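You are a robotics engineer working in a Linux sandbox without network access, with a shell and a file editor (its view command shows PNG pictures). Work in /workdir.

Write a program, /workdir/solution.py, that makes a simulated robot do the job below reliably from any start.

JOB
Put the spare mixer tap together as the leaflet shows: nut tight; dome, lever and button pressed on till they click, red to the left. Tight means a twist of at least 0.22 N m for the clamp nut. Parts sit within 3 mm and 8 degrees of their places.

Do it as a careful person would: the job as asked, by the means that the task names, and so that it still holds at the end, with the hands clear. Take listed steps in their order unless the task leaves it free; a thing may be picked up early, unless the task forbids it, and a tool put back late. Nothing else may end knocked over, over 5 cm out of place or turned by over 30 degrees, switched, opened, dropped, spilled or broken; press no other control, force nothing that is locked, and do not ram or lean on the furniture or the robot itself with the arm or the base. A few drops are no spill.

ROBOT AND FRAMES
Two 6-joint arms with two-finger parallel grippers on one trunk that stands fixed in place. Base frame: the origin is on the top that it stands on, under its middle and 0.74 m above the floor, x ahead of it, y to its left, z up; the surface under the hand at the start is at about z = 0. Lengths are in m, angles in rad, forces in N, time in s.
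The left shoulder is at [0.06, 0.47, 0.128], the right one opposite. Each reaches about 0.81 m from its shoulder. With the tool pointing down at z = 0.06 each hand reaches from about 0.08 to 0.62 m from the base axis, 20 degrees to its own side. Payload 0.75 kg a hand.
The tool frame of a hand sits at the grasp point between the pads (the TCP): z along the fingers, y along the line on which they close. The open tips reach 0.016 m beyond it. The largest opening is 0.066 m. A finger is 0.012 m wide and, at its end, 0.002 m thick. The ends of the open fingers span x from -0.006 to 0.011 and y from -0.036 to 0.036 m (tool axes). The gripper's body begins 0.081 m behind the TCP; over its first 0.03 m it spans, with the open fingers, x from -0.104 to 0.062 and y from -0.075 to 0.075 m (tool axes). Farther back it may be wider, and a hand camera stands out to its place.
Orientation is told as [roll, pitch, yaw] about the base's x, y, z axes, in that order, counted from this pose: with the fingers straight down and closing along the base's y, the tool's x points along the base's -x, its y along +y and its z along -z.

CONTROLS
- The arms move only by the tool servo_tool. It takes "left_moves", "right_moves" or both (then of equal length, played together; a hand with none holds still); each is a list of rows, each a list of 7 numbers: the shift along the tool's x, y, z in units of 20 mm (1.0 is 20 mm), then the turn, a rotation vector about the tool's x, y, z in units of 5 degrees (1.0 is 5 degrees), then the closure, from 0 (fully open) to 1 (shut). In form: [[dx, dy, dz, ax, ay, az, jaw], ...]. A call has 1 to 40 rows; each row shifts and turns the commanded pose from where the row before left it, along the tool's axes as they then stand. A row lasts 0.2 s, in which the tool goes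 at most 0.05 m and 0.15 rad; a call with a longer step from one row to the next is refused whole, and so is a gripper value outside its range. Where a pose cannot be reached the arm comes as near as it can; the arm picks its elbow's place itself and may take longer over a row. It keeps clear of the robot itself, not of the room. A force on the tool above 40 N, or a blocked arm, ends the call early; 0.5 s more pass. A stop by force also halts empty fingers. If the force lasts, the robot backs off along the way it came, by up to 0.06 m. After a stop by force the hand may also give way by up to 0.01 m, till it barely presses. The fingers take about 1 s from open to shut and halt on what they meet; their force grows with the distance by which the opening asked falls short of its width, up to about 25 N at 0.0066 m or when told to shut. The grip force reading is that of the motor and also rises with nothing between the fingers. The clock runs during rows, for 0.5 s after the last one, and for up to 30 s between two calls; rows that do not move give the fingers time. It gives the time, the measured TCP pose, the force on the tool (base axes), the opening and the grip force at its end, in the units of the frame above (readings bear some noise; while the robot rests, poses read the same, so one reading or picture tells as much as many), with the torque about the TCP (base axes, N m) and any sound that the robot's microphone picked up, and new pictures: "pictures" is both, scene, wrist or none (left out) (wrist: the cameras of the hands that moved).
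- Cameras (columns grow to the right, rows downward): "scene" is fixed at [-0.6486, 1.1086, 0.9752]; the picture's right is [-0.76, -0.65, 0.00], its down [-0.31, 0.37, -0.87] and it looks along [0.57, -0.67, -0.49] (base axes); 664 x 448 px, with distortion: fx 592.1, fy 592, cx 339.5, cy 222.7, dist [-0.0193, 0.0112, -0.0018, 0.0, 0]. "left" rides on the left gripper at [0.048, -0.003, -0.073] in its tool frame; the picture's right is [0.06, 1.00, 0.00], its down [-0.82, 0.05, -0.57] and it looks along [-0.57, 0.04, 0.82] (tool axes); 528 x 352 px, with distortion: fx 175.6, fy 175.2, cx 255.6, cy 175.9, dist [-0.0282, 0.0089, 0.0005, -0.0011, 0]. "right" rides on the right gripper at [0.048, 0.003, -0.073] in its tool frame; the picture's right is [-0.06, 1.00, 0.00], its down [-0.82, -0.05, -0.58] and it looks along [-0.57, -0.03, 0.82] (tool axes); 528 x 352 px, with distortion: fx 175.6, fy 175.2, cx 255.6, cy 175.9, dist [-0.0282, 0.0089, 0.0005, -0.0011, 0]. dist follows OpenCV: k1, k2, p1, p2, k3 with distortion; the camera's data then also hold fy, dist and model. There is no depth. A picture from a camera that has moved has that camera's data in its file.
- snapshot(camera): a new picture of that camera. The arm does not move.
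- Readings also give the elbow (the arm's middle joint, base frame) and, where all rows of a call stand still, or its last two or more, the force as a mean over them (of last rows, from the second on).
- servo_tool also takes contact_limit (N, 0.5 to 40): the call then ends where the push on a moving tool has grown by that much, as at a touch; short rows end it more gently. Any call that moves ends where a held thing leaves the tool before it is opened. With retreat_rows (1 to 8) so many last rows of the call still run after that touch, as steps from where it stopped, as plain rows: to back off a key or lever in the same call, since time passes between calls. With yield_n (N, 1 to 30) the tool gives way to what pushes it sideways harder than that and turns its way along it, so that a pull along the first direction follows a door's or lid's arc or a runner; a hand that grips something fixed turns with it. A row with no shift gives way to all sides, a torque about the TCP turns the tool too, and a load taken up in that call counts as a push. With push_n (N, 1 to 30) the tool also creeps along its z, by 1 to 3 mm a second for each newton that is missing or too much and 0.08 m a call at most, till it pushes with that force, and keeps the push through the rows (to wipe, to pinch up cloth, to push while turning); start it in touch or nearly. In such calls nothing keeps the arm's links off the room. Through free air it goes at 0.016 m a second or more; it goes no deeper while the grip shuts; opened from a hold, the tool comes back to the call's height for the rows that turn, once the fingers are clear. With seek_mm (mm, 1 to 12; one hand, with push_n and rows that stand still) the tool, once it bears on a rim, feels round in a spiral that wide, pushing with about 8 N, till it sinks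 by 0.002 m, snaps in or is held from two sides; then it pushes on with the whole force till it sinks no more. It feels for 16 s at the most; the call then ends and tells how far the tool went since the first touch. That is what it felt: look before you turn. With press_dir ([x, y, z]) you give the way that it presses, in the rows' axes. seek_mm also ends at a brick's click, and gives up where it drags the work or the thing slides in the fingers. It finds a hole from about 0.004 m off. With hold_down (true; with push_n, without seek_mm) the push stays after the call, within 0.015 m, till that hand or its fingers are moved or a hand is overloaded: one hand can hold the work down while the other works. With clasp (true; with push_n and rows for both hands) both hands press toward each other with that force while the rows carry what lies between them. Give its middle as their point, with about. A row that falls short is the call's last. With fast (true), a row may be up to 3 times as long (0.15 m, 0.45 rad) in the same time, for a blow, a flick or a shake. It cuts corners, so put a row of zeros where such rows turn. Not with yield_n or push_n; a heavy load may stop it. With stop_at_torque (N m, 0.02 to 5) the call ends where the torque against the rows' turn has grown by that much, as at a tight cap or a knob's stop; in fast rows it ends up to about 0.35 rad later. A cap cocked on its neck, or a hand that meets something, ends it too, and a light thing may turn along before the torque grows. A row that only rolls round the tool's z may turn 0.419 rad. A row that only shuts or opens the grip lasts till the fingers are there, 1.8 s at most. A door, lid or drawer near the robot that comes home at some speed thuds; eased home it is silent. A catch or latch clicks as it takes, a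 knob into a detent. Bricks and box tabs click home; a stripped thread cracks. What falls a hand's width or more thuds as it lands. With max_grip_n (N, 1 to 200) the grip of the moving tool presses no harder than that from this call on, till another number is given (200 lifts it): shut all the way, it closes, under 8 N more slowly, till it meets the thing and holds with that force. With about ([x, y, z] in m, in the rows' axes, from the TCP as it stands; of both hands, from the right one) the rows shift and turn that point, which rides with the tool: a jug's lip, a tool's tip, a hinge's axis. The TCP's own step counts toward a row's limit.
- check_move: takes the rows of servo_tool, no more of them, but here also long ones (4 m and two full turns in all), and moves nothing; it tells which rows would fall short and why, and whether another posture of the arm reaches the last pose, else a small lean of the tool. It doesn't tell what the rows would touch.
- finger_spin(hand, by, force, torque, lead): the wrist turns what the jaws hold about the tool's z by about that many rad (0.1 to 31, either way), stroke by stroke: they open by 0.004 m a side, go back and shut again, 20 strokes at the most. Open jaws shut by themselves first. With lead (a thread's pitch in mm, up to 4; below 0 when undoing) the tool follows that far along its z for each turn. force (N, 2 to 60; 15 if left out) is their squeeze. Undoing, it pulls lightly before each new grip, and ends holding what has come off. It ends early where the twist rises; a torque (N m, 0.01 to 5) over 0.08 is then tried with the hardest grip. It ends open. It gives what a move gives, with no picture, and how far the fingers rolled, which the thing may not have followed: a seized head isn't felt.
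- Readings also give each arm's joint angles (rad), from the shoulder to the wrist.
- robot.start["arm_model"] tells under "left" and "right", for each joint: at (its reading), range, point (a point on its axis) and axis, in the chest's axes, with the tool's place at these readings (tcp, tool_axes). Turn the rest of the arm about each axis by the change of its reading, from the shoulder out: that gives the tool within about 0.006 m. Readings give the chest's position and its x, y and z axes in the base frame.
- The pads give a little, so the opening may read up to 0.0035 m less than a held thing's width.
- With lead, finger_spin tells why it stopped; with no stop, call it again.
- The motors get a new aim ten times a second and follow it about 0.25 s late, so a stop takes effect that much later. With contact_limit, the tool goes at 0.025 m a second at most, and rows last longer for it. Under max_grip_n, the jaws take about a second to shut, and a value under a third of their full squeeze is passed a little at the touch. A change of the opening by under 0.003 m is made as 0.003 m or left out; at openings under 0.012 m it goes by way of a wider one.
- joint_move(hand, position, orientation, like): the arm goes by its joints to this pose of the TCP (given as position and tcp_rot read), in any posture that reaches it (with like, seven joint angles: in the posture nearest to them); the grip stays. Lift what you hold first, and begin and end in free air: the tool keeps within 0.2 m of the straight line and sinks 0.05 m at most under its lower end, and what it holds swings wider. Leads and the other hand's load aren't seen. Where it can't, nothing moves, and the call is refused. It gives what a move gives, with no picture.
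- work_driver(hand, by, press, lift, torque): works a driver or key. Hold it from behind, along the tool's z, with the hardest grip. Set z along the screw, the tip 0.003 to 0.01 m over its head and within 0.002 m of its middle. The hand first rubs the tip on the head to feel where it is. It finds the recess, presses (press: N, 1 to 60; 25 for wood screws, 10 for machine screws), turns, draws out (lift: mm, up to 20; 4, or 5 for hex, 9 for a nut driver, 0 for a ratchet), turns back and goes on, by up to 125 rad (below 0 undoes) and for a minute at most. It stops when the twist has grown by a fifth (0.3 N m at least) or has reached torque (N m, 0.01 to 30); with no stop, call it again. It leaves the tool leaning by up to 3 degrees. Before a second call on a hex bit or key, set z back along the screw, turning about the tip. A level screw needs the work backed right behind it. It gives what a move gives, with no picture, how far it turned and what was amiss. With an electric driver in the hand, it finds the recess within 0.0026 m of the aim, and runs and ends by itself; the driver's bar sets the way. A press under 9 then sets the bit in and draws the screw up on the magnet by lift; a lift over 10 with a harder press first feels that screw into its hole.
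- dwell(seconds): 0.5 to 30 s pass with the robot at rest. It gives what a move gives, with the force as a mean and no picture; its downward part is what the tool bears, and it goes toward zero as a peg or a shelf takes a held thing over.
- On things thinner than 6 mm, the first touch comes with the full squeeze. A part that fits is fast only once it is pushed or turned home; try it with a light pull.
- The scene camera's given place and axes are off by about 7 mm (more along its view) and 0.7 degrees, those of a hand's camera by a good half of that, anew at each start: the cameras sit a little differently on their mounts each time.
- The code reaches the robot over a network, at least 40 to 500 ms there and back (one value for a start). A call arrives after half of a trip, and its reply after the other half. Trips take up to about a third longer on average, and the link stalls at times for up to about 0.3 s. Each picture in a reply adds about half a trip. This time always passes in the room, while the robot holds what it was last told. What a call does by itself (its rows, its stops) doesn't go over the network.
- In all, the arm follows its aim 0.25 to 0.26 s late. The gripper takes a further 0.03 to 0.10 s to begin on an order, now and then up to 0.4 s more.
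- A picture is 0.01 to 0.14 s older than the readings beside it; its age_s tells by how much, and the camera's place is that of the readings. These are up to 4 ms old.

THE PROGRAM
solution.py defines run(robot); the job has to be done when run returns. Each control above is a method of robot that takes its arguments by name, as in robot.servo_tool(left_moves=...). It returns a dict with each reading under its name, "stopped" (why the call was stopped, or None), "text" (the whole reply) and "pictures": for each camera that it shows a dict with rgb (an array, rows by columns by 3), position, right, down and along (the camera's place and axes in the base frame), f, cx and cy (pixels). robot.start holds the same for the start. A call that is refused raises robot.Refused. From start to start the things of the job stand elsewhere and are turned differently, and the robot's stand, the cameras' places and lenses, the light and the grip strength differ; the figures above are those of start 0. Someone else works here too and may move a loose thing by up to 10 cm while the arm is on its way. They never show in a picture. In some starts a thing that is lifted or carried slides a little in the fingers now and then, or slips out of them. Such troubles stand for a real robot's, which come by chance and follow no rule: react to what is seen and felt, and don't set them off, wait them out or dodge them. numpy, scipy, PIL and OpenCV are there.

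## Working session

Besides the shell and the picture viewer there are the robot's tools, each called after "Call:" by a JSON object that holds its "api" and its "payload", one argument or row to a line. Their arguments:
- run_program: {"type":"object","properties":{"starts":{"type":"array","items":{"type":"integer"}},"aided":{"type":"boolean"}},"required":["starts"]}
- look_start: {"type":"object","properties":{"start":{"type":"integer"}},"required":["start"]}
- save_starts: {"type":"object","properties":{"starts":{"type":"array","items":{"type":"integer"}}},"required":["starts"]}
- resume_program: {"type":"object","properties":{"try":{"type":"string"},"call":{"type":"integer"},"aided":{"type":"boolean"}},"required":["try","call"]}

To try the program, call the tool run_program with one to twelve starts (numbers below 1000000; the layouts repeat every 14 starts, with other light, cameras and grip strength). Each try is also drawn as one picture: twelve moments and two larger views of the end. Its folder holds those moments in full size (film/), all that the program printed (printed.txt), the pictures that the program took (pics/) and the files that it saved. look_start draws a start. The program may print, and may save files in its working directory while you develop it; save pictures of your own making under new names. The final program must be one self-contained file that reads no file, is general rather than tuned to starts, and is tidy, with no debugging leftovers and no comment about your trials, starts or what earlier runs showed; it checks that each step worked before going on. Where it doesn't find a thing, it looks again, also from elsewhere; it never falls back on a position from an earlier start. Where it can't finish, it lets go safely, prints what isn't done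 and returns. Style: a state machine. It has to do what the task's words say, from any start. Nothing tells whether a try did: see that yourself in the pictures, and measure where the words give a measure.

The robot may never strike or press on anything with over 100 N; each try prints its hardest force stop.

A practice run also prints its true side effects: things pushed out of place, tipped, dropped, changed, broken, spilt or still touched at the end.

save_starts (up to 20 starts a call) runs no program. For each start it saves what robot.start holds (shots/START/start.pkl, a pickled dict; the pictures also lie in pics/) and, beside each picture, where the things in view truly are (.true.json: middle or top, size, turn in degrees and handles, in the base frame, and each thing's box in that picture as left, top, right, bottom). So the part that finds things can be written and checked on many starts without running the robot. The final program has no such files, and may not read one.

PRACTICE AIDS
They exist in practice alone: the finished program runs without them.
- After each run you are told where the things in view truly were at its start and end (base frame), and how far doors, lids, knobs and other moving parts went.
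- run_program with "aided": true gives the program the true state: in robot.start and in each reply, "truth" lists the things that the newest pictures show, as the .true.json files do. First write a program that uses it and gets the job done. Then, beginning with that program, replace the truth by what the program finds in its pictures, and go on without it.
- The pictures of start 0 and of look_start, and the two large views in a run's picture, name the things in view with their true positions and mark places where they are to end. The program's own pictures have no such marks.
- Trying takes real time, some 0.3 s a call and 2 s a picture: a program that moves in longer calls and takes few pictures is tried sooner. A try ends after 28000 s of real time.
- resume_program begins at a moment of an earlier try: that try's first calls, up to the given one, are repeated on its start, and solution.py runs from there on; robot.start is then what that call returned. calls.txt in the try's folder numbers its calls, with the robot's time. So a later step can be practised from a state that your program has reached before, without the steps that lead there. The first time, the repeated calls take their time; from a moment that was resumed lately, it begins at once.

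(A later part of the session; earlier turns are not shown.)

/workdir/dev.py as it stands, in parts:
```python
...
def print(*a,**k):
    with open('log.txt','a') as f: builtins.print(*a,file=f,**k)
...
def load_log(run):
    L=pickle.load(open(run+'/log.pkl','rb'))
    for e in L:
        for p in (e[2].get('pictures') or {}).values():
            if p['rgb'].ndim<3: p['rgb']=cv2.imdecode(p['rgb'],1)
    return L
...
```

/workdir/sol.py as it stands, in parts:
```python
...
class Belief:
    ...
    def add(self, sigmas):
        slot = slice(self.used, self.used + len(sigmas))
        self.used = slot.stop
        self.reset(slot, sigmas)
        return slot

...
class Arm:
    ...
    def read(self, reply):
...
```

```bash
cd /workdir && cat d2.sh d2.py d3.py; echo ----; cat y.py; echo ----; ls runs | tail -15; ls runs/053* | head -20
```

```text
./build.sh; export OMP_NUM_THREADS=1 OPENBLAS_NUM_THREADS=1; (python d2.py 0 17 > v/o0.txt & python d2.py 17 34 > v/o17.txt; wait); cat v/o0.txt v/o17.txt | python -c "
import sys,re
L=sys.stdin.read().split('\n')
for l in L:
    m=re.search(r'cal ([\d.]+) \[(.*?)\] share ([\d.]+) \[(.*?)\]',l)
    if m and (float(m[1])<.85 or float(m[3])<.7 or float(m[2].split()[0])<.5 or max(abs(float(x)) for x in m[4].split())>25): print(l)
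"; python d3.py
import sys,json
from sol import *
exec(open('dev.py').read())
def truths(n):
    truth={}
    for c in ('scene','left','right'):
        j=json.load(open(f'shots/{n}/pics/000_{c}.true.json'))
        for t in (j if isinstance(j,list) else j['things']): truth[t['name'],tuple(t.get('centre',[]))]=t
    return list(truth.values())
rows=[]
for n in range(int(sys.argv[1]),int(sys.argv[2])):
    st=pickle.load(open(f'shots/{n}/start.pkl','rb')); T=truths(n); ims=[]
    for s,col in (('left','green'),('right','yellow')):
        B=Belief(); arm=Arm(st,s,B); shot=Shot(arm,st['pictures'][s]); q=calibrate(shot); t0=time.time()
        tr=Thing(B,col+' tray',tray(col)); f=search(tr.shape,shot,lambda p:0*p[:,0],np.array([330,0,0.]),450)
        if not f: print(n,s,'cal 0.0 [0] share 0 [0]'); continue
        true=truth_pose([t for t in T if t['name']==tr.name][0])
        sight(tr,shot,f[0][1],doubt(0,.2,.002)); sh=track(tr,shot,[]); d=difference(tr.pose(),true)
        print(n,s[0],'cal %.2f'%q,np.round([x[0] for x in f],2),'share %.2f'%sh,d[:2].round(),np.degrees(wrap(2*d[5])/2).round(1),'%.1fs'%(time.time()-t0))
        things=[tr]
        for name in SH:
            if 'tray' in name: continue
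            z={'tap body':0,'base seal':12,'bearing ring':12}.get(name,4)
            trues=[tr.pose()@(turned(np.pi) if abs(d[5])>2 else np.eye(4))@inverse(true)@truth_pose(t) for t in T if t['name']==name]
            f=search(SH[name],shot,lambda p:0*p[:,0]+z,np.array([330,0,0.]),450)
            for sc,p in f:
                e=[difference(p,u) for u in trues]; e=min(e,key=lambda e:np.hypot(*e[:2])) if e else np.full(6,999.)
                near=min(T,key=lambda t:np.hypot(*(truth_pose(t)[:2,3]-p[:2,3])) if 'yaw' in t and 'tray' not in t['name'] else 999)['name']
                rows.append((n,s,name,sc,np.hypot(*e[:2])*(1 if abs(p[1,3]-tr.pose()[1,3])<160 else .4),np.degrees(e[5]),p[:3,3],near))
            for u in trues:
                th=Thing(Belief(),name,SH[name]); th.put(u,doubt(0)); o=Outline(th,shot,[])
                rows.append((n,s,name,None,len(o.spots)/o.possible,np.linalg.norm(u[:3,3]-arm.camera()[:3,3]),u[:3,3],None))
        print('   %.1fs'%(time.time()-t0),end='')
pickle.dump(rows,open(f'v/rows{sys.argv[1]}.pkl','wb'))
import pickle,numpy as np,sys
np.set_printoptions(precision=2,suppress=True,linewidth=200)
R=pickle.load(open('v/rows0.pkl','rb'))+pickle.load(open('v/rows17.pkl','rb'))
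for name in dict.fromkeys(r[2] for r in R):
    good=[r for r in R if r[2]==name and r[3] is not None and r[4]<15]; bad=[r for r in R if r[2]==name and r[3] is not None and r[4]>=15]
    vis=[r for r in R if r[2]==name and r[3] is None and r[4]>.9 and r[5]<380]
    sc=[max([g[3] for g in good if g[:2]==v[:2] and np.linalg.norm((g[6]-v[6])[:2])<15],default=0) for v in vis]
    print('%-14s'%name,'vis',len(vis),np.percentile(sc,[0,5,10,25,50,90]) if vis else '','yaw>10',[(g[0],g[1][0],round(float(g[3]),2),round(g[5])) for g in good if abs(g[5])>20 and g[3]>.8][:6] if name.split()[-1] in('body','spout','cartridge','lever','button') else '')
    print('     bad',[(b[0],b[1][0],round(float(b[3]),2),b[7].split()[-1]) for b in sorted(bad,key=lambda b:-b[3])[:7]])
    print('     low',[(v[0],v[1][0],round(float(s),2)) for v,s in sorted(zip(vis,sc),key=lambda x:x[1])[:5]])
----
def run2(robot):
    s=restore('/workdir/runs/056_start1/ck_507.pkl',robot); h=s.H['right']; s.done[-1].put(pose(UP*123.5),doubt(.3,.3,.005,.02),s.body)
    h.jaw=0.; h.move(raised(h.pose(),30)); h.move(PARK['right'])
    h=s.H['left']; sp=SPECS[9]; t=s.get(sp.name)
    yaw,lean,a=plan(s,h,t,sp,True,None)
    s.pick(sp,yaw,lean); lev=s.done[-1]; carry2(s,h,t,152,a); s.look(h,lev,t); s.lineup(h,t,152,a); s.look(h,lev,t); s.ck('button lined up')
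    def say(): s.look(h,t,s.body,lev); s.truth(t)
    z=sink(s,h,lambda z:s.goal(h,t,z,a),156,135,12,say)
    sp.seat=z; s.release(h,t,sp,out=195); s.ck('button on')
    press(s,h,t,6,z+11,z-5); s.ck('button pressed')
    h.jaw=0.; h.move(raised(h.pose(),30)); s.look(h,t);  h.move(PARK['left'])
----
044_start0
045_start3
046_start3
047_start3
048_start1
049_start1
049_start3
050_start1
051_start1
052_start1
053_start1
054_start1
055_start1
056_start1
057_start1
calls.txt
ck_331.pkl
ck_340.pkl
ck_349.pkl
ck_358.pkl
ck_389.pkl
ck_420.pkl
ck_451.pkl
film
film.png
log.pkl
log.txt
o_328.jpg
o_337.jpg
o_346.jpg
o_355.jpg
o_360.jpg
o_362.jpg
o_364.jpg
o_366.jpg
```

```bash
cd /workdir && python3 -c "
import json,glob
for s in range(14):
    f=glob.glob(f'shots/{s}/pics/*scene*.true.json')[0]
    d=json.load(open(f))
    if s==0: print(json.dumps(d)[:900])
    T=d if isinstance(d,list) else d.get('things') or d.get('truth')
    print(s,' '.join(f\"{t['name'].split()[-1][:5]}({t['centre'][0]*1e3:.0f},{t['centre'][1]*1e3:.0f},{t.get('yaw',0):.0f})\" for t in T))
"
```

```text
{"time_s": 0.0, "things": [{"name": "tap body", "centre": [0.352, -0.004, 0.054], "size": [0.18, 0.14, 0.108], "yaw": -153.0, "tilt": 0, "foot_top_z": [0.0, 0.108], "box": [284, 232, 354, 282]}, {"name": "base seal", "centre": [0.241, 0.176, 0.014], "size": [0.054, 0.054, 0.004], "yaw": -89.0, "tilt": 0, "foot_top_z": [0.012, 0.016], "box": [297, 298, 317, 312]}, {"name": "chrome plinth", "centre": [0.249, -0.229, 0.009], "size": [0.054, 0.054, 0.01], "yaw": -91.0, "tilt": 0, "foot_top_z": [0.004, 0.014], "box": [383, 240, 401, 252]}, {"name": "bearing ring", "centre": [0.329, 0.177, 0.015], "size": [0.051, 0.051, 0.005], "yaw": -89.0, "tilt": 0, "foot_top_z": [0.012, 0.017], "box": [284, 287, 293, 299]}, {"name":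 "swivel spout", "centre": [0.36, 0.266, 0.033], "size": [0.053, 0.178, 0.058], "yaw": -89.0, "tilt": 0, "foot_top_z": [0.004, 0.062], "box": [225, 280, 264, 305]}, {"name": "be
0 body(352,-4,-153) seal(241,176,-89) plint(249,-229,-91) ring(329,177,-89) spout(360,266,-89) ring(417,179,-89) cartr(422,-320,-91) nut(337,-230,-91) dome(425,-232,-91) lever(288,-318,-91) butto(200,373,-87) tray(328,221,-89) tray(336,-274,-91) leafl(607,14,-90)
1 body(290,-2,135) seal(249,197,-91) plint(252,-218,-89) ring(337,196,-91) spout(371,283,-91) ring(425,194,-91) cartr(428,-303,-89) nut(340,-216,-89) dome(428,-214,-89) lever(294,-305,-89) butto(260,381,152) tray(341,-260,-89) tray(337,240,-91) leafl(604,-1,-90) towel(288,-587,0)
2 body(360,-14,50) seal(252,191,-90) plint(243,-206,-91) ring(340,191,-90) spout(372,279,-90) ring(428,191,-90) cartr(416,-296,-91) nut(331,-207,-91) dome(419,-208,-91) lever(282,-294,-91) butto(230,359,-160) tray(340,235,-90) tray(330,-251,-91) leafl(615,-15,-90)
3 body(282,0,-130) seal(252,191,-90) plint(252,-221,-90) ring(340,191,-90) spout(372,279,-90) ring(428,191,-90) cartr(427,-309,-90) nut(340,-221,-90) dome(428,-221,-90) lever(292,-309,-90) butto(271,378,40) tray(340,235,-90) tray(340,-265,-90) leafl(606,-2,-87)
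4 body(314,-42,-24) seal(209,193,-89) plint(202,-221,-90) ring(297,194,-89) spout(328,283,-89) ring(385,196,-89) cartr(377,-309,-90) nut(290,-221,-90) dome(378,-221,-90) lever(242,-309,-90) butto(166,350,-124) tray(290,-265,-90) tray(296,238,-89) leafl(565,19,-90) towel(238,-587,0)
5 body(294,-41,3) seal(256,189,-88) plint(253,-223,-87) ring(344,192,-88) spout(373,281,-88) ring(432,195,-88) cartr(432,-301,-87) nut(341,-218,-87) dome(429,-213,-87) lever(298,-309,-87) butto(217,272,145) tray(343,236,-88) tray(343,-262,-87) leafl(603,-1,-90)
6 body(284,-21,114) seal(261,187,-88) plint(245,-236,-88) ring(349,190,-88) spout(378,279,-88) ring(437,193,-88) cartr(423,-319,-88) nut(333,-234,-88) dome(421,-231,-88) lever(289,-323,-88) butto(276,376,-89) tray(348,234,-88) tray(335,-277,-88) leafl(610,-52,-89)
7 body(318,-13,-67) seal(254,185,-94) plint(242,-210,-90) ring(342,180,-94) spout(380,266,-94) ring(430,175,-94) cartr(417,-298,-90) nut(330,-210,-90) dome(418,-210,-90) lever(283,-298,-90) butto(240,275,-94) tray(345,224,-94) tray(331,-254,-90) leafl(610,4,-91)
8 body(328,-13,28) seal(260,174,-89) plint(240,-239,-83) ring(348,176,-89) spout(378,265,-89) ring(436,178,-89) cartr(424,-304,-83) nut(327,-227,-83) dome(414,-216,-83) lever(291,-321,-83) butto(238,262,-89) tray(333,-271,-83) tray(347,220,-89) leafl(606,-41,-91) towel(288,-587,0)
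9 body(345,-17,-28) seal(232,184,-94) plint(240,-233,-85) ring(320,178,-94) spout(358,264,-94) ring(408,172,-94) cartr(421,-306,-85) nut(328,-226,-85) dome(415,-218,-85) lever(288,-318,-85) butto(259,381,65) tray(331,-270,-85) tray(323,222,-94) leafl(607,-28,-92)
10 body(331,-7,109) seal(252,191,-90) plint(249,-229,-84) ring(340,191,-90) spout(372,279,-90) ring(428,191,-90) cartr(432,-299,-84) nut(337,-220,-84) dome(424,-212,-84) lever(298,-313,-84) butto(217,363,-86) tray(340,235,-90) tray(341,-264,-84) leafl(615,-15,-90)
11 body(397,-18,70) seal(262,172,-82) plint(251,-212,-94) ring(349,184,-82) spout(369,276,-82) ring(436,196,-82) cartr(419,-311,-94) nut(338,-218,-94) dome(426,-223,-94) lever(285,-303,-94) butto(214,250,-9) tray(336,-262,-94) tray(343,228,-82) leafl(616,-16,-90) towel(288,-587,0)
12 body(331,5,74) seal(252,191,-90) plint(257,-203,-96) ring(340,191,-90) spout(372,279,-90) ring(428,191,-90) cartr(422,-307,-96) nut(344,-211,-96) dome(432,-220,-96) lever(289,-294,-96) butto(250,309,174) tray(340,235,-90) tray(340,-255,-96) leafl(615,-15,-90)
13 body(368,-23,148) seal(257,187,-91) plint(245,-215,-87) ring(345,186,-91) spout(379,273,-91) ring(433,185,-91) cartr(424,-293,-87) nut(332,-210,-87) dome(420,-205,-87) lever(290,-300,-87) butto(285,348,-179) tray(335,-254,-87) tray(346,230,-91) leafl(602,-79,-90) towel(288,-587,0)
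```

View /workdir/runs/057_start1/film.png

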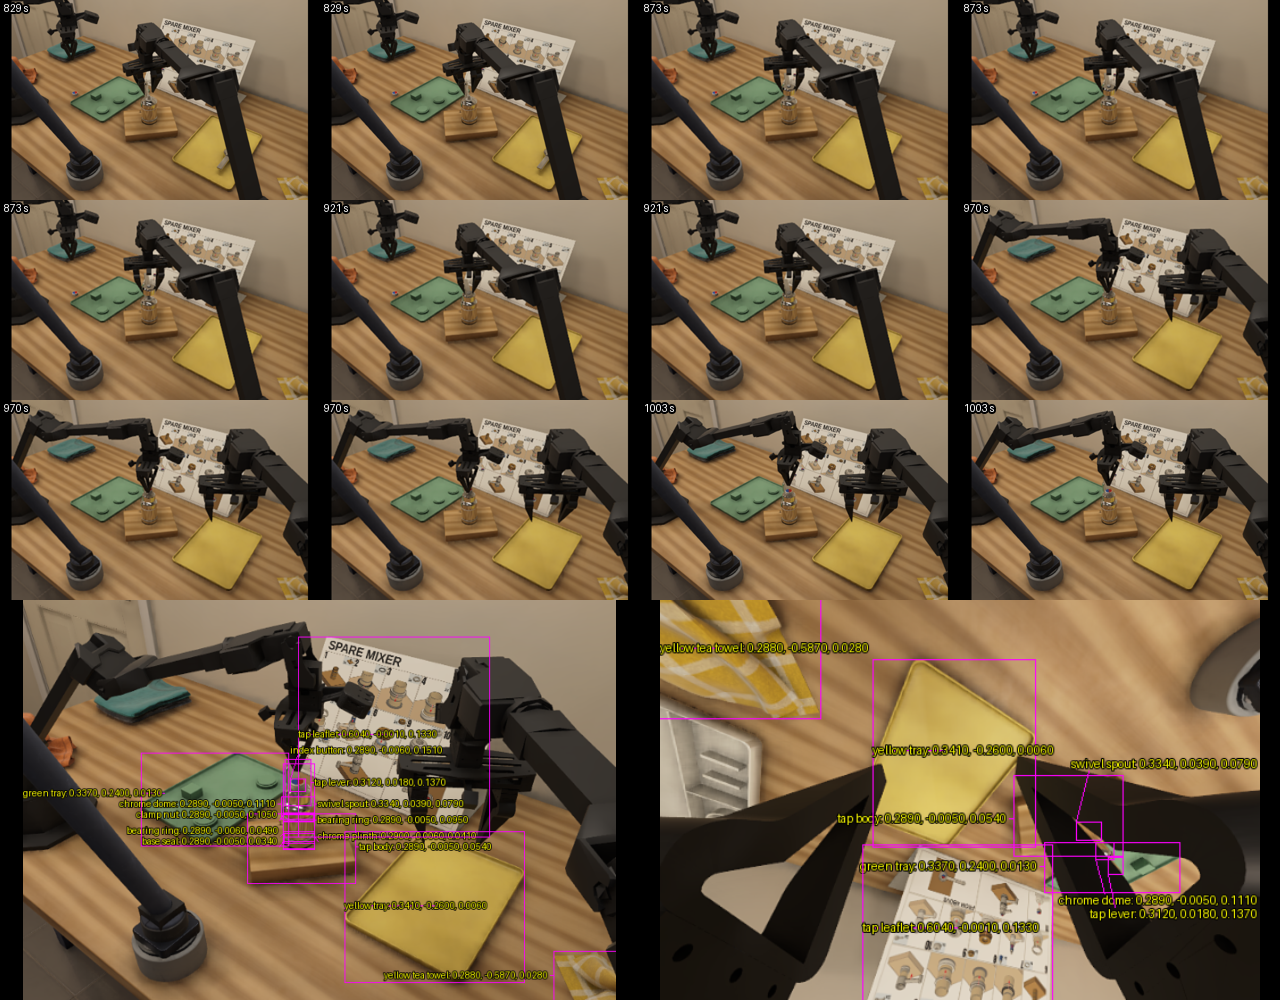

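```bash
cd /workdir && cat runs/053_start1/log.txt | cut -c1-170 | sed -n 1,40p; echo ....; cat runs/055_start1/log.txt | cut -c1-170 | head -50
```

```text
328 t=568 look r {'tray': 0.93, 'body': 0.94, 'nut': 0.84} cam moved [-0.23 -0.72  0.51  0.55 -0.41 -0.06]
328 t=568    truth clamp nut [0.29, -0.002, 0.11] [0.102, 0.117] -67.0 0 est [290.2   -1.79 101.45] [134.98   0.3 ]
328 t=568    truth tap body [0.29, -0.002, 0.054] [0.0, 0.108] 135.0 0 est [290.13  -2.06   0.17] [134.98   0.15]
331 t=573 grip 47.5 [ 0.42 -0.41  1.61]
CHECKPOINT 331 
333 t=586 a -2.40 lag -0.3 [1.66 1.1  2.58] [-0.34, -0.08, 0.03] op 47.5
337 t=599 look r {'tray': 0.93, 'body': 0.94, 'nut': 0.81} cam moved [ 0.23  0.35  0.2   0.19 -0.26 -0.02]
337 t=599    truth clamp nut [0.29, -0.004, 0.109] [0.101, 0.116] 18.0 0 est [289.85  -3.07 100.87] [135.91   0.54]
337 t=599    truth tap body [0.29, -0.004, 0.054] [0.0, 0.108] 136.0 0 est [289.82  -3.33   0.18] [135.91   0.15]
340 t=604 grip 47.5 [ 0.46 -0.35  1.36]
CHECKPOINT 340 
342 t=617 a -2.40 lag -0.7 [1.97 1.12 2.13] [0.03, -0.08, 0.09] op 47.5
346 t=630 look r {'tray': 0.93, 'body': 0.84, 'nut': 0.86} cam moved [ 0.2   0.46  0.13  0.09 -0.17 -0.01]
346 t=630    truth clamp nut [0.289, -0.005, 0.108] [0.1, 0.115] 104.0 0 est [289.69  -4.18 100.08] [136.38   0.66]
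346 t=630    truth tap body [0.289, -0.005, 0.054] [0.0, 0.108] 136.0 0 est [289.7   -4.4    0.17] [136.38   0.15]
349 t=635 grip 47.9 [ 0.38 -0.86  1.13]
CHECKPOINT 349 
351 t=647 a -2.40 lag -0.4 [0.42 1.12 1.56] [0.34, -0.38, 0.04] op 47.9
355 t=661 look r {'tray': 0.93, 'body': 0.92, 'nut': 0.84} cam moved [ 0.24 -0.07  0.4   0.18 -0.19  0.05]
355 t=661    truth clamp nut [0.289, -0.005, 0.106] [0.099, 0.114] -169.0 0 est [289.54  -4.61  98.63] [136.36   0.76]
355 t=661    truth tap body [0.289, -0.005, 0.054] [0.0, 0.108] 136.0 0 est [289.58  -4.84   0.18] [136.36   0.15]
358 t=666 grip 48.2 [-0.06  0.   -1.25]
CHECKPOINT 358 
359 t=668 a 2.00 lag -0.1 [-0.15 -0.15 -1.1 ] [-0.01, 0.27, 0.05] op 48.2
360 t=669 look r {'tray': 1.0, 'body': 0.83} cam moved [-0.7   0.1   0.06 -0.04 -0.03 -0.16]
360 t=669    truth clamp nut [0.289, -0.005, 0.106] [0.099, 0.114] 169.0 0 est [288.92  -4.95  98.58] [136.     0.76]
360 t=669    truth tap body [0.289, -0.005, 0.054] [0.0, 0.108] 136.0 0 est [288.96  -5.19   0.18] [136.01   0.16]
361 t=671 a 1.60 lag -0.1 [-0.83 -0.44 -0.99] [-0.38, 0.37, 0.04] op 48.2
362 t=672 look r {'tray': 1.0, 'body': 0.92} cam moved [-0.48 -0.34  0.26  0.06 -0.04  0.01]
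362 t=672    truth clamp nut [0.289, -0.005, 0.106] [0.098, 0.114] 146.0 0 est [288.73  -5.08  98.57] [135.97   0.75]
362 t=672    truth tap body [0.289, -0.005, 0.054] [0.0, 0.108] 136.0 0 est [288.77  -5.31   0.18] [135.97   0.16]
363 t=674 a 1.20 lag 0.0 [-0.91 -0.55 -1.06] [-0.14, -0.03, 0.04] op 48.2
364 t=675 look r {'tray': 0.92, 'body': 0.88} cam moved [-0.13 -0.56 -0.54  0.13  0.05  0.1 ]
364 t=675    truth clamp nut [0.289, -0.005, 0.106] [0.098, 0.114] 123.0 0 est [288.6   -4.93  98.55] [136.2    0.75]
364 t=675    truth tap body [0.289, -0.005, 0.054] [0.0, 0.108] 136.0 0 est [288.65  -5.16   0.19] [136.2    0.16]
365 t=677 a 0.80 lag -0.0 [-0.76 -0.38 -0.56] [0.62, -0.37, 0.0] op 48.2
366 t=678 look r {'tray': 1.0, 'body': 0.86} cam moved [ 0.37 -0.82 -0.53  0.13  0.08  0.05]
366 t=678    truth clamp nut [0.289, -0.005, 0.106] [0.098, 0.114] 100.0 0 est [288.95  -4.58  98.56] [136.02   0.75]
366 t=678    truth tap body [0.289, -0.005, 0.054] [0.0, 0.108] 136.0 0 est [288.99  -4.8    0.19] [136.02   0.16]
367 t=680 a 0.40 lag -0.2 [-0.07 -0.1  -0.27] [-0.43, 0.11, 0.09] op 48.2
....
392 t=730 look r {'tray': 1.0, 'body': 0.85} cam moved [ 0.52 -0.96 -0.76  0.17  0.05  0.01]
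   >> 6 servo_tool ['stopped in row 5 (right hand): the torque grew by the amount asked; the commanded pose is now the measured one']
395 t=736 [-0.21, 0.36, -0.24] ('nut', -94.0, [0.289, -0.005], [0.097, 0.113], 0)
   >> 7 servo_tool ['stopped in row 3 (right hand): the torque grew by the amount asked; the commanded pose is now the measured one']
396 t=738 [-0.27, 0.19, -0.28] ('nut', -97.0, [0.289, -0.005], [0.097, 0.113], 0)
CHECKPOINT 398 nut done
398 t=742 plan [ 34.78   0.   -60.09   0.  ]
398 t=742 pick chrome dome [34.78  0.  ]
400 t=746 look r {'tray': 1.0, 'body': 1.0, 'dome': 0.82} cam moved [-0.07  0.15 -0.04 -0.21  0.06 -0.17]
402 t=749 look r {'tray': 1.0, 'body': 0.8, 'dome': 0.6} cam moved [-0.53 -0.51 -0.12  0.09  0.01 -0.02]
402 t=749 err [-7.95  0.08 -1.08]
404 t=752 look r {'tray': 1.0, 'dome': 0.52} cam moved [-0.17 -0.57 -0.38  0.03  0.01 -0.02]
404 t=752 err [-7.75 -0.83  0.24]
405 t=754 err [-0.59  0.72  0.32]
406 t=757 err [ 1.79 -0.13 -0.52]
407 t=758 err [-0.67 -0.16 -0.84]
408 t=759 look r {'tray': 1.0, 'dome': 0.79} cam moved [ 0.27  0.73 -1.06  0.03  0.   -0.01]
408 t=759 err [-1.62 -0.79  0.1 ]
409 t=761 grip 55.4 33.1
410 t=762 look r {'tray': 1.0, 'dome': 0.75} cam moved [-0.04 -0.07 -0.11  0.03 -0.01 -0.  ]
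410 t=762 in hand [ 4.78 -0.22 21.38]
413 t=767 look r {'tray': 0.95, 'dome': 0.88} cam moved [ 0.13  0.18  0.14  0.01 -0.    0.02]
413 t=767 in hand [ 4.85 -0.11 21.25] tilt 0.5193537813656426 55.4
413 t=767    truth chrome dome [0.428, -0.216, 0.054] [0.043, 0.066] -89.0 1 est [ 427.49 -215.21   43.48] [-89.13   0.52]
415 t=773 look r {'tray': 0.95, 'body': 0.95, 'dome': 0.89} cam moved [ 0.   -0.09  0.61  0.17  0.12  0.11]
415 t=773   on body [  1.05  -0.16 166.05] tilt [-0.77 -0.01] yaw 166.0 sd [0.48 0.42 0.48] lead 1.8 [ 5.9  -0.67  1.8 ] op 55.4
415 t=773    truth chrome dome [0.289, -0.005, 0.176] [0.165, 0.187] -58.0 0 est [289.03  -3.56 166.23] [-58.14   0.77]
415 t=773    truth tap body [0.289, -0.005, 0.054] [0.0, 0.108] 136.0 0 est [288.42  -4.43   0.19] [135.88   0.17]
417 t=776 look r {'tray': 0.9, 'body': 1.0, 'dome': 0.91} cam moved [ 0.01 -0.23  0.08 -0.01  0.05 -0.03]
417 t=776   on body [  0.65  -0.11 147.96] tilt [-0.06 -0.1 ] yaw 165.7 sd [0.38 0.33 0.37] lead -1.0 [10.77 -1.73  1.2 ] op 55.4
418 t=778   on body [ -0.65   0.2  140.35] tilt [-0.39 -0.09] yaw 164.2 sd [0.45 0.41 0.44] lead 3.3 [-13.59   0.24  -7.2 ] op 55.4
419 t=779 look r {'tray': 0.88, 'body': 1.0, 'dome': 0.91} cam moved [-0.04 -0.23 -0.14  0.02  0.01  0.01]
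419 t=779   on body [ -0.93  -0.06 141.77] tilt [-0.38 -0.13] yaw 164.2 sd [0.35 0.29 0.34] lead 4.9 [-10.25  -1.36  -4.1 ] op 55.4
420 t=782   on body [  1.92  -0.87 128.33] tilt [ 0.06 -0.  ] yaw 163.8 sd [0.38 0.34 0.37] lead 0.3 [17.4  -0.24  4.5 ] op 55.4
421 t=782 look r {'tray': 0.95, 'body': 1.0, 'dome': 0.91} cam moved [-0.16 -0.46 -0.02  0.03  0.03 -0.03]
421 t=782   on body [  1.78  -0.68 128.31] tilt [0.07 0.  ] yaw 163.8 sd [0.31 0.26 0.29] lead 0.3 [11.49 -0.02  2.3 ] op 55.4
422 t=784   on body [ -0.34   0.53 133.69] tilt [ 0.08 -0.11] yaw 164.0 sd [0.33 0.28 0.32] lead 1.9 [-13.68   0.2   -7.1 ] op 55.4
CHECKPOINT 422 dome lined up
423 t=786 sink 128.0 z 131.1 [0.74 0.01] lead 5.1 op 55.4 [-0.09 -0.71 -0.3 ]
424 t=787 look r {'tray': 1.0, 'body': 0.94, 'dome': 0.91} cam moved [ 0.01 -0.35 -0.09  0.02 -0.    0.03]
424 t=787    truth chrome dome [0.289, -0.004, 0.141] [0.13, 0.153] -60.0 1 est [288.17  -4.11 131.29] [-60.08   0.23]
425 t=788 sink 127.1 z 122.5 [-0.53  0.48] lead 0.5 op 55.4 [ 5.72 -0.32  0.5 ]
426 t=789 look r {'tray': 0.95, 'body': 1.0, 'dome': 0.91} cam moved [-0.04 -0.33 -0.05  0.02  0.    0.02]
426 t=789    truth chrome dome [0.288, -0.006, 0.133] [0.121, 0.144] -60.0 1 est [287.38  -5.56 122.8 ] [-60.04   0.27]
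427 t=792 sink 110.5 z 113.0 [0.59 0.38] lead 3.1 op 55.4 [15.33 -0.84  5.1 ]
428 t=793 look r {'tray': 0.98, 'body': 0.98, 'dome': 0.89} cam moved [-0.03 -0.21  0.05 -0.02  0.05  0.04]
428 t=793    truth chrome dome [0.289, -0.004, 0.123] [0.112, 0.135] -60.0 1 est [288.04  -4.58 113.19] [-60.06   0.22]
429 t=794 sink 109.0 z 108.2 [-0.61 -0.23] lead 2.3 op 55.4 [-12.39  -0.41  -6.9 ]
430 t=795 look r {'tray': 0.98, 'body': 0.96, 'dome': 0.89} cam moved [ 0.03 -0.19 -0.07  0.05  0.01  0.02]
430 t=795    truth chrome dome [0.289, -0.006, 0.119] [0.107, 0.131] -60.0 2 est [288.03  -6.18 108.76] [-60.15   0.22]
```

```bash
cd /workdir && sed -n 1,62p runs/049_start1/log.txt | cut -c1-150; python3 - <<'E'
from sol import *
exec(open('dev.py').read())
L=load_log('runs/057_start1')
for e in L:
    if e[2].get('heard'): print(e[2]['heard'], list(e[2].keys()))
st=pickle.load(open('shots/1/start.pkl','rb')); print(st['arm_model']['left']['range'])
E
```

```text
0 t=0 look l {'tray': 0.71, 'body': 0.87} cam moved [-1.44  5.96  0.73 -0.25  0.06 -4.92]
0 t=0 look r {'tray': 1.0, 'body': 0.95} cam moved [-0.32  6.03  1.23 -1.47 -1.65 -0.02]
13 t=27 look l {'tray': 0.95, 'body': 0.89, 'seal': 0.87, 'ring': 1.0} cam moved [-0.28 -0.36  1.17  0.19 -0.08  0.08]
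13 t=27    truth base seal [0.254, 0.201, 0.014] [0.004, 0.025] -90.0 13 est [253.7  201.16  12.22] [ 0.07 13.76]
15 t=30 look l {'tray': 1.0, 'body': 0.89, 'seal': 0.87, 'ring': 1.0} cam moved [ 0.01 -0.12  0.23  0.02  0.03  0.02]
15 t=30    truth base seal [0.254, 0.201, 0.014] [0.004, 0.025] -90.0 13 est [253.66 201.25  12.28] [ 0.04 13.64]
16 t=32 lean 5.0 [-0.65  0.05  0.35]
19 t=38 look l {'tray': 0.95, 'body': 0.95, 'seal': 0.89, 'ring': 1.0} cam moved [ 0.17 -0.35  0.09  0.1   0.02 -0.03]
19 t=38    truth base seal [0.255, 0.201, 0.058] [0.055, 0.061] -93.0 2 est [255.8  201.09  55.72] [-60.95   2.41]
19 t=38 5.0 [ 3.49 24.08 17.7 ] [-0.71  1.91]
CHECKPOINT 19 
21 t=43 look l {'body': 0.73, 'seal': 0.82} cam moved [ 0.17 -0.06 -0.25  0.01 -0.08  0.02]
21 t=43   on body [  0.14   2.35 141.85] tilt [-0.36 -0.41] yaw 161.6 sd [0.3  0.23 0.52] lead 4.3 [-16.82  -0.27  -6.9 ] op 5.0
21 t=43    truth base seal [0.293, -0.002, 0.143] [0.141, 0.146] -95.0 1 est [292.91  -1.05 141.88] [-63.58   0.54]
21 t=43    truth tap body [0.29, -0.002, 0.054] [0.0, 0.108] 135.0 0 est [290.71  -1.86   0.03] [134.83   0.05]
23 t=46 look l {'body': 0.76, 'seal': 0.7} cam moved [-0.1  -0.1   0.06  0.02  0.    0.01]
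23 t=46   on body [  1.39  -0.27 127.14] tilt [-0.23 -0.41] yaw 161.2 sd [0.24 0.19 0.4 ] lead 3.0 [-1.33 -0.3  -1.7 ] op 5.0
24 t=48   on body [ -1.03  -0.52 112.28] tilt [0.05 0.15] yaw 161.2 sd [0.35 0.32 0.46] lead -0.7 [-4.15 -0.28 -4.2 ] op 5.0
25 t=49 look l {'body': 0.76, 'seal': 0.82} cam moved [ 0.09 -0.07  0.21  0.06  0.05 -0.03]
25 t=49   on body [ -0.96  -0.41 112.6 ] tilt [0.22 0.17] yaw 161.1 sd [0.2  0.17 0.35] lead -0.5 [-4.29 -0.1  -4.3 ] op 5.0
26 t=50   on body [ -0.45   1.37 113.73] tilt [ 0.03 -0.15] yaw 161.5 sd [0.22 0.2  0.36] lead 0.2 [6.23 0.77 1.7 ] op 5.0
27 t=51 look l {'body': 0.7, 'seal': 0.8} cam moved [-0.05 -0.02 -0.04 -0.01 -0.   -0.01]
27 t=51   on body [ -0.42   1.32 113.69] tilt [-0.04 -0.11] yaw 161.5 sd [0.18 0.15 0.31] lead 0.2 [ 4.84 -0.15  1.4 ] op 5.0
28 t=53   on body [  0.21   0.35 115.55] tilt [-0.17 -0.02] yaw 161.1 sd [0.2  0.18 0.32] lead 3.8 [-17.83   0.87  -5.8 ] op 5.0
29 t=55   on body [  0.68   0.06 107.99] tilt [-0.47  0.06] yaw 161.1 sd [0.28 0.26 0.37] lead 4.8 [-8.72 -0.25 -2.3 ] op 5.0
33 t=60 look l {'tray': 0.82, 'body': 0.87, 'seal': 0.69} cam moved [ 0.2  -0.83  0.3  -0.    0.03 -0.17]
33 t=60    truth base seal [0.29, -0.003, 0.109] [0.107, 0.112] -96.0 1 est [290.87  -2.7  108.22] [134.81   0.88]
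35 t=63 look l {'tray': 0.89, 'body': 0.81, 'seal': 0.64} cam moved [ 0.12 -0.48  0.14  0.04  0.02  0.  ]
37 t=66 sink 113.0 z 111.3 [-0.52  0.38] lead -2.0 op 45.7 [10.16 -1.07  1.1 ]
38 t=69 sink 99.3 z 108.6 [0.22 0.8 ] lead 7.3 op 45.7 [ 8.9  -0.24  6.4 ]
39 t=70 sink 104.6 z 108.7 [0.22 0.8 ] lead 11.4 op 45.7 [-19.9    0.06  -3.8 ]
40 t=72 sink 104.7 z 107.2 [-0.09  0.84] lead 13.9 op 45.7 [-2.91 -0.02  6.6 ]
41 t=73 sink 103.2 z 105.6 [0.   0.57] lead 16.3 op 45.7 [-10.74   0.8    3.9 ]
42 t=75 sink 101.6 z 105.4 [-0.    0.57] lead 20.0 op 45.7 [-1.67  1.82 11.1 ]
44 t=77 look l {'tray': 0.96, 'body': 0.81, 'seal': 0.95} cam moved [ 0.13 -0.47 -0.01  0.08 -0.01  0.04]
44 t=77    truth base seal [0.29, -0.002, 0.102] [0.094, 0.111] -96.0 10 est [290.69  -2.88 101.89] [134.83  11.25]
46 t=81 look l {'tray': 0.96, 'body': 0.75, 'seal': 0.93} cam moved [ 0.42 -0.46  0.28 -0.21  0.07 -0.1 ]
48 t=85 sink 113.0 z 114.2 [-0.05  0.56] lead 1.5 op 45.7 [12.97  0.01  3.3 ]
49 t=87 sink 102.2 z 102.5 [-0.48  0.09] lead 1.8 op 45.7 [-9.08  0.23 -4.4 ]
50 t=89 sink 97.0 z 102.0 [0.27 0.06] lead 6.8 op 45.7 [15.73  0.92 10.  ]
51 t=90 sink 98.0 z 100.0 [ 0.54 -0.08] lead 8.8 op 45.7 [9.06 0.89 8.5 ]
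52 t=92 sink 97.0 z 99.6 [0.49 0.05] lead 11.4 op 45.7 [6.43 0.48 7.9 ]
53 t=94 sink 97.0 z 98.5 [-0.   -0.05] lead 12.9 op 45.7 [11.25  1.06 10.7 ]
54 t=95 sink 97.0 z 96.0 [-0.58 -0.11] lead 11.8 op 46.1 [ 9.51  0.67 10.5 ]
55 t=96 sink 92.0 z 93.6 [-0.08 -0.23] lead 13.4 op 46.1 [-0.    0.22  5.3 ]
56 t=99 sink 81.6 z 83.2 [ 0.36 -0.02] lead 15.0 op 46.1 [-7.92  0.34  3.8 ]
57 t=101 sink 71.2 z 67.7 [-0.29  0.15] lead 11.5 op 46.1 [13.23  0.56  9.3 ]
58 t=103 sink 55.7 z 56.7 [0.25 0.1 ] lead 12.6 op 45.7 [9.82 1.3  8.2 ]
59 t=106 sink 44.7 z 43.7 [-0.06  0.55] lead 11.5 op 45.7 [6.39 0.61 4.8 ]
60 t=107 sink 35.0 z 36.0 [-0.96  0.08] lead 12.5 op 45.7 [-1.35  0.42  6.2 ]
62 t=111 look l {'tray': 0.93, 'body': 0.67, 'seal': 0.86} cam moved [-0.37 -0.15 -0.3  -0.05 -0.09 -0.02]
62 t=111    truth base seal [0.29, -0.002, 0.034] [0.032, 0.036] -95.0 0 est [289.79  -3.13  32.31] [134.85   0.09]
CHECKPOINT 62 seal done
63 t=115 plan [ 52.71   0.   -77.94   0.  ]
63 t=115 pick chrome plinth [52.71  0.  ]
65 t=118 look r {'tray': 1.0, 'body': 0.76, 'plinth': 0.97} cam moved [ 0.08  1.21  0.32 -0.75  0.47 -0.33]
67 t=121 look r {'tray': 1.0, 'body': 0.77, 'plinth': 0.85, 'nut': 0.96, 'lever': 0.7} cam moved [-1.    0.09 -0.14  0.17 -0.04 -0.3 ]
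67 t=121 err [ 1.81  0.09 -0.4 ]
69 t=124 look r {'tray': 1.0, 'body': 0.84, 'plinth': 0.86, 'nut': 1.0, 'lever': 0.73} cam moved [ 0.12 -0.29  0.32  0.03  0.02 -0.06]
69 t=124 err [0.53 0.61 0.64]
70 t=126 err [ 0.63 -0.06  0.12]
71 t=128 err [-0.17 -0.18  0.21]
snap ['stopped', 'text', 'time_s', 'left_position', 'left_tcp_rot', 'left_force', 'left_ft_torque', 'left_grip_width', 'left_gripper_force', 'left_joint angles', 'left_elbow', 'right_position', 'right_tcp_rot', 'right_force', 'right_ft_torque', 'right_grip_width', 'right_gripper_force', 'right_joint angles', 'right_elbow', "left joints allow a turn about the tool's z of", 'chest position', 'chest axes', 'heard', 'stops so far', 'truth', 'pictures']
[[-3.05433, 3.05433], [-1.81514, 1.22173], [0.0, 0.0], [0.03491, 3.10669], [-3.05433, 3.05433], [-1.8326, 2.19911], [-3.05433, 3.05433]]
```

```bash
cd /workdir && grep -h -o "stopped in row[^]]*" runs/*/log.txt runs/*/printed.txt 2>/dev/null | sed 's/[0-9.]\+/N/g' | sort | uniq -c | sort -rn | cut -c1-260 | head; python3 - <<'E'
from sol import *
exec(open('dev.py').read())
import glob
seen=set()
for r in glob.glob('runs/05*'):
    try: L=pickle.load(open(r+'/log.pkl','rb'))
    except Exception as e: continue
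    for e in L:
        if e[2].get('stopped'): seen.add(str(e[2]['stopped'])[:200])
print(seen)
E
```

```text
     19 stopped in row N (left hand): the held thing left the tool; the commanded pose is now the measured one'
     13 stopped in row N (left hand): the force on the tool passed its limit at N N (the readings are from after the stop); the commanded pose is now the measured one'
      6 stopped in row N (right hand): the torque grew by the amount asked; the commanded pose is now the measured one'
      2 stopped in row N (right hand): the force on the tool passed its limit at N N (the readings are from after the stop); the commanded pose is now the measured one'
      2 stopped in row N (left hand): the force on the tool passed its limit at N N (the readings are from after the stop); the commanded pose is now the measured one
      2 stopped in row N (left hand): the arm was blocked (hand on the other arm); the commanded pose is now the measured one'
      1 stopped in row N (right hand): the held thing left the tool; the commanded pose is now the measured one'
      1 stopped in row N (right hand): the arm was blocked (hand on the other arm); the commanded pose is now the measured one'
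      1 stopped in row N (left hand): the force on the tool passed its limit at N N (the readings are from after the stop) (hand on the other arm); the commanded pose is now the measured one'
{'stopped in row 6 (right hand): the held thing left the tool; the commanded pose is now the measured one', 'the jaws are shut, and hold nothing', 'stopped in row 3 (right hand): the torque grew by the amount asked; the commanded pose is now the measured one', 'stopped in row 3 (right hand): the force on the tool passed its limit at 40 N (the readings are from after the stop); the commanded pose is now the measured one', 'stopped in row 2 (right hand): the force on the tool passed its limit at 40 N (the readings are from after the stop); the commanded pose is now the measured one', 'the force on the tool changed by as much as was asked; the commanded pose is now the measured one', 'stopped in row 5 (right hand): the torque grew by the amount asked; the commanded pose is now the measured one'}
```

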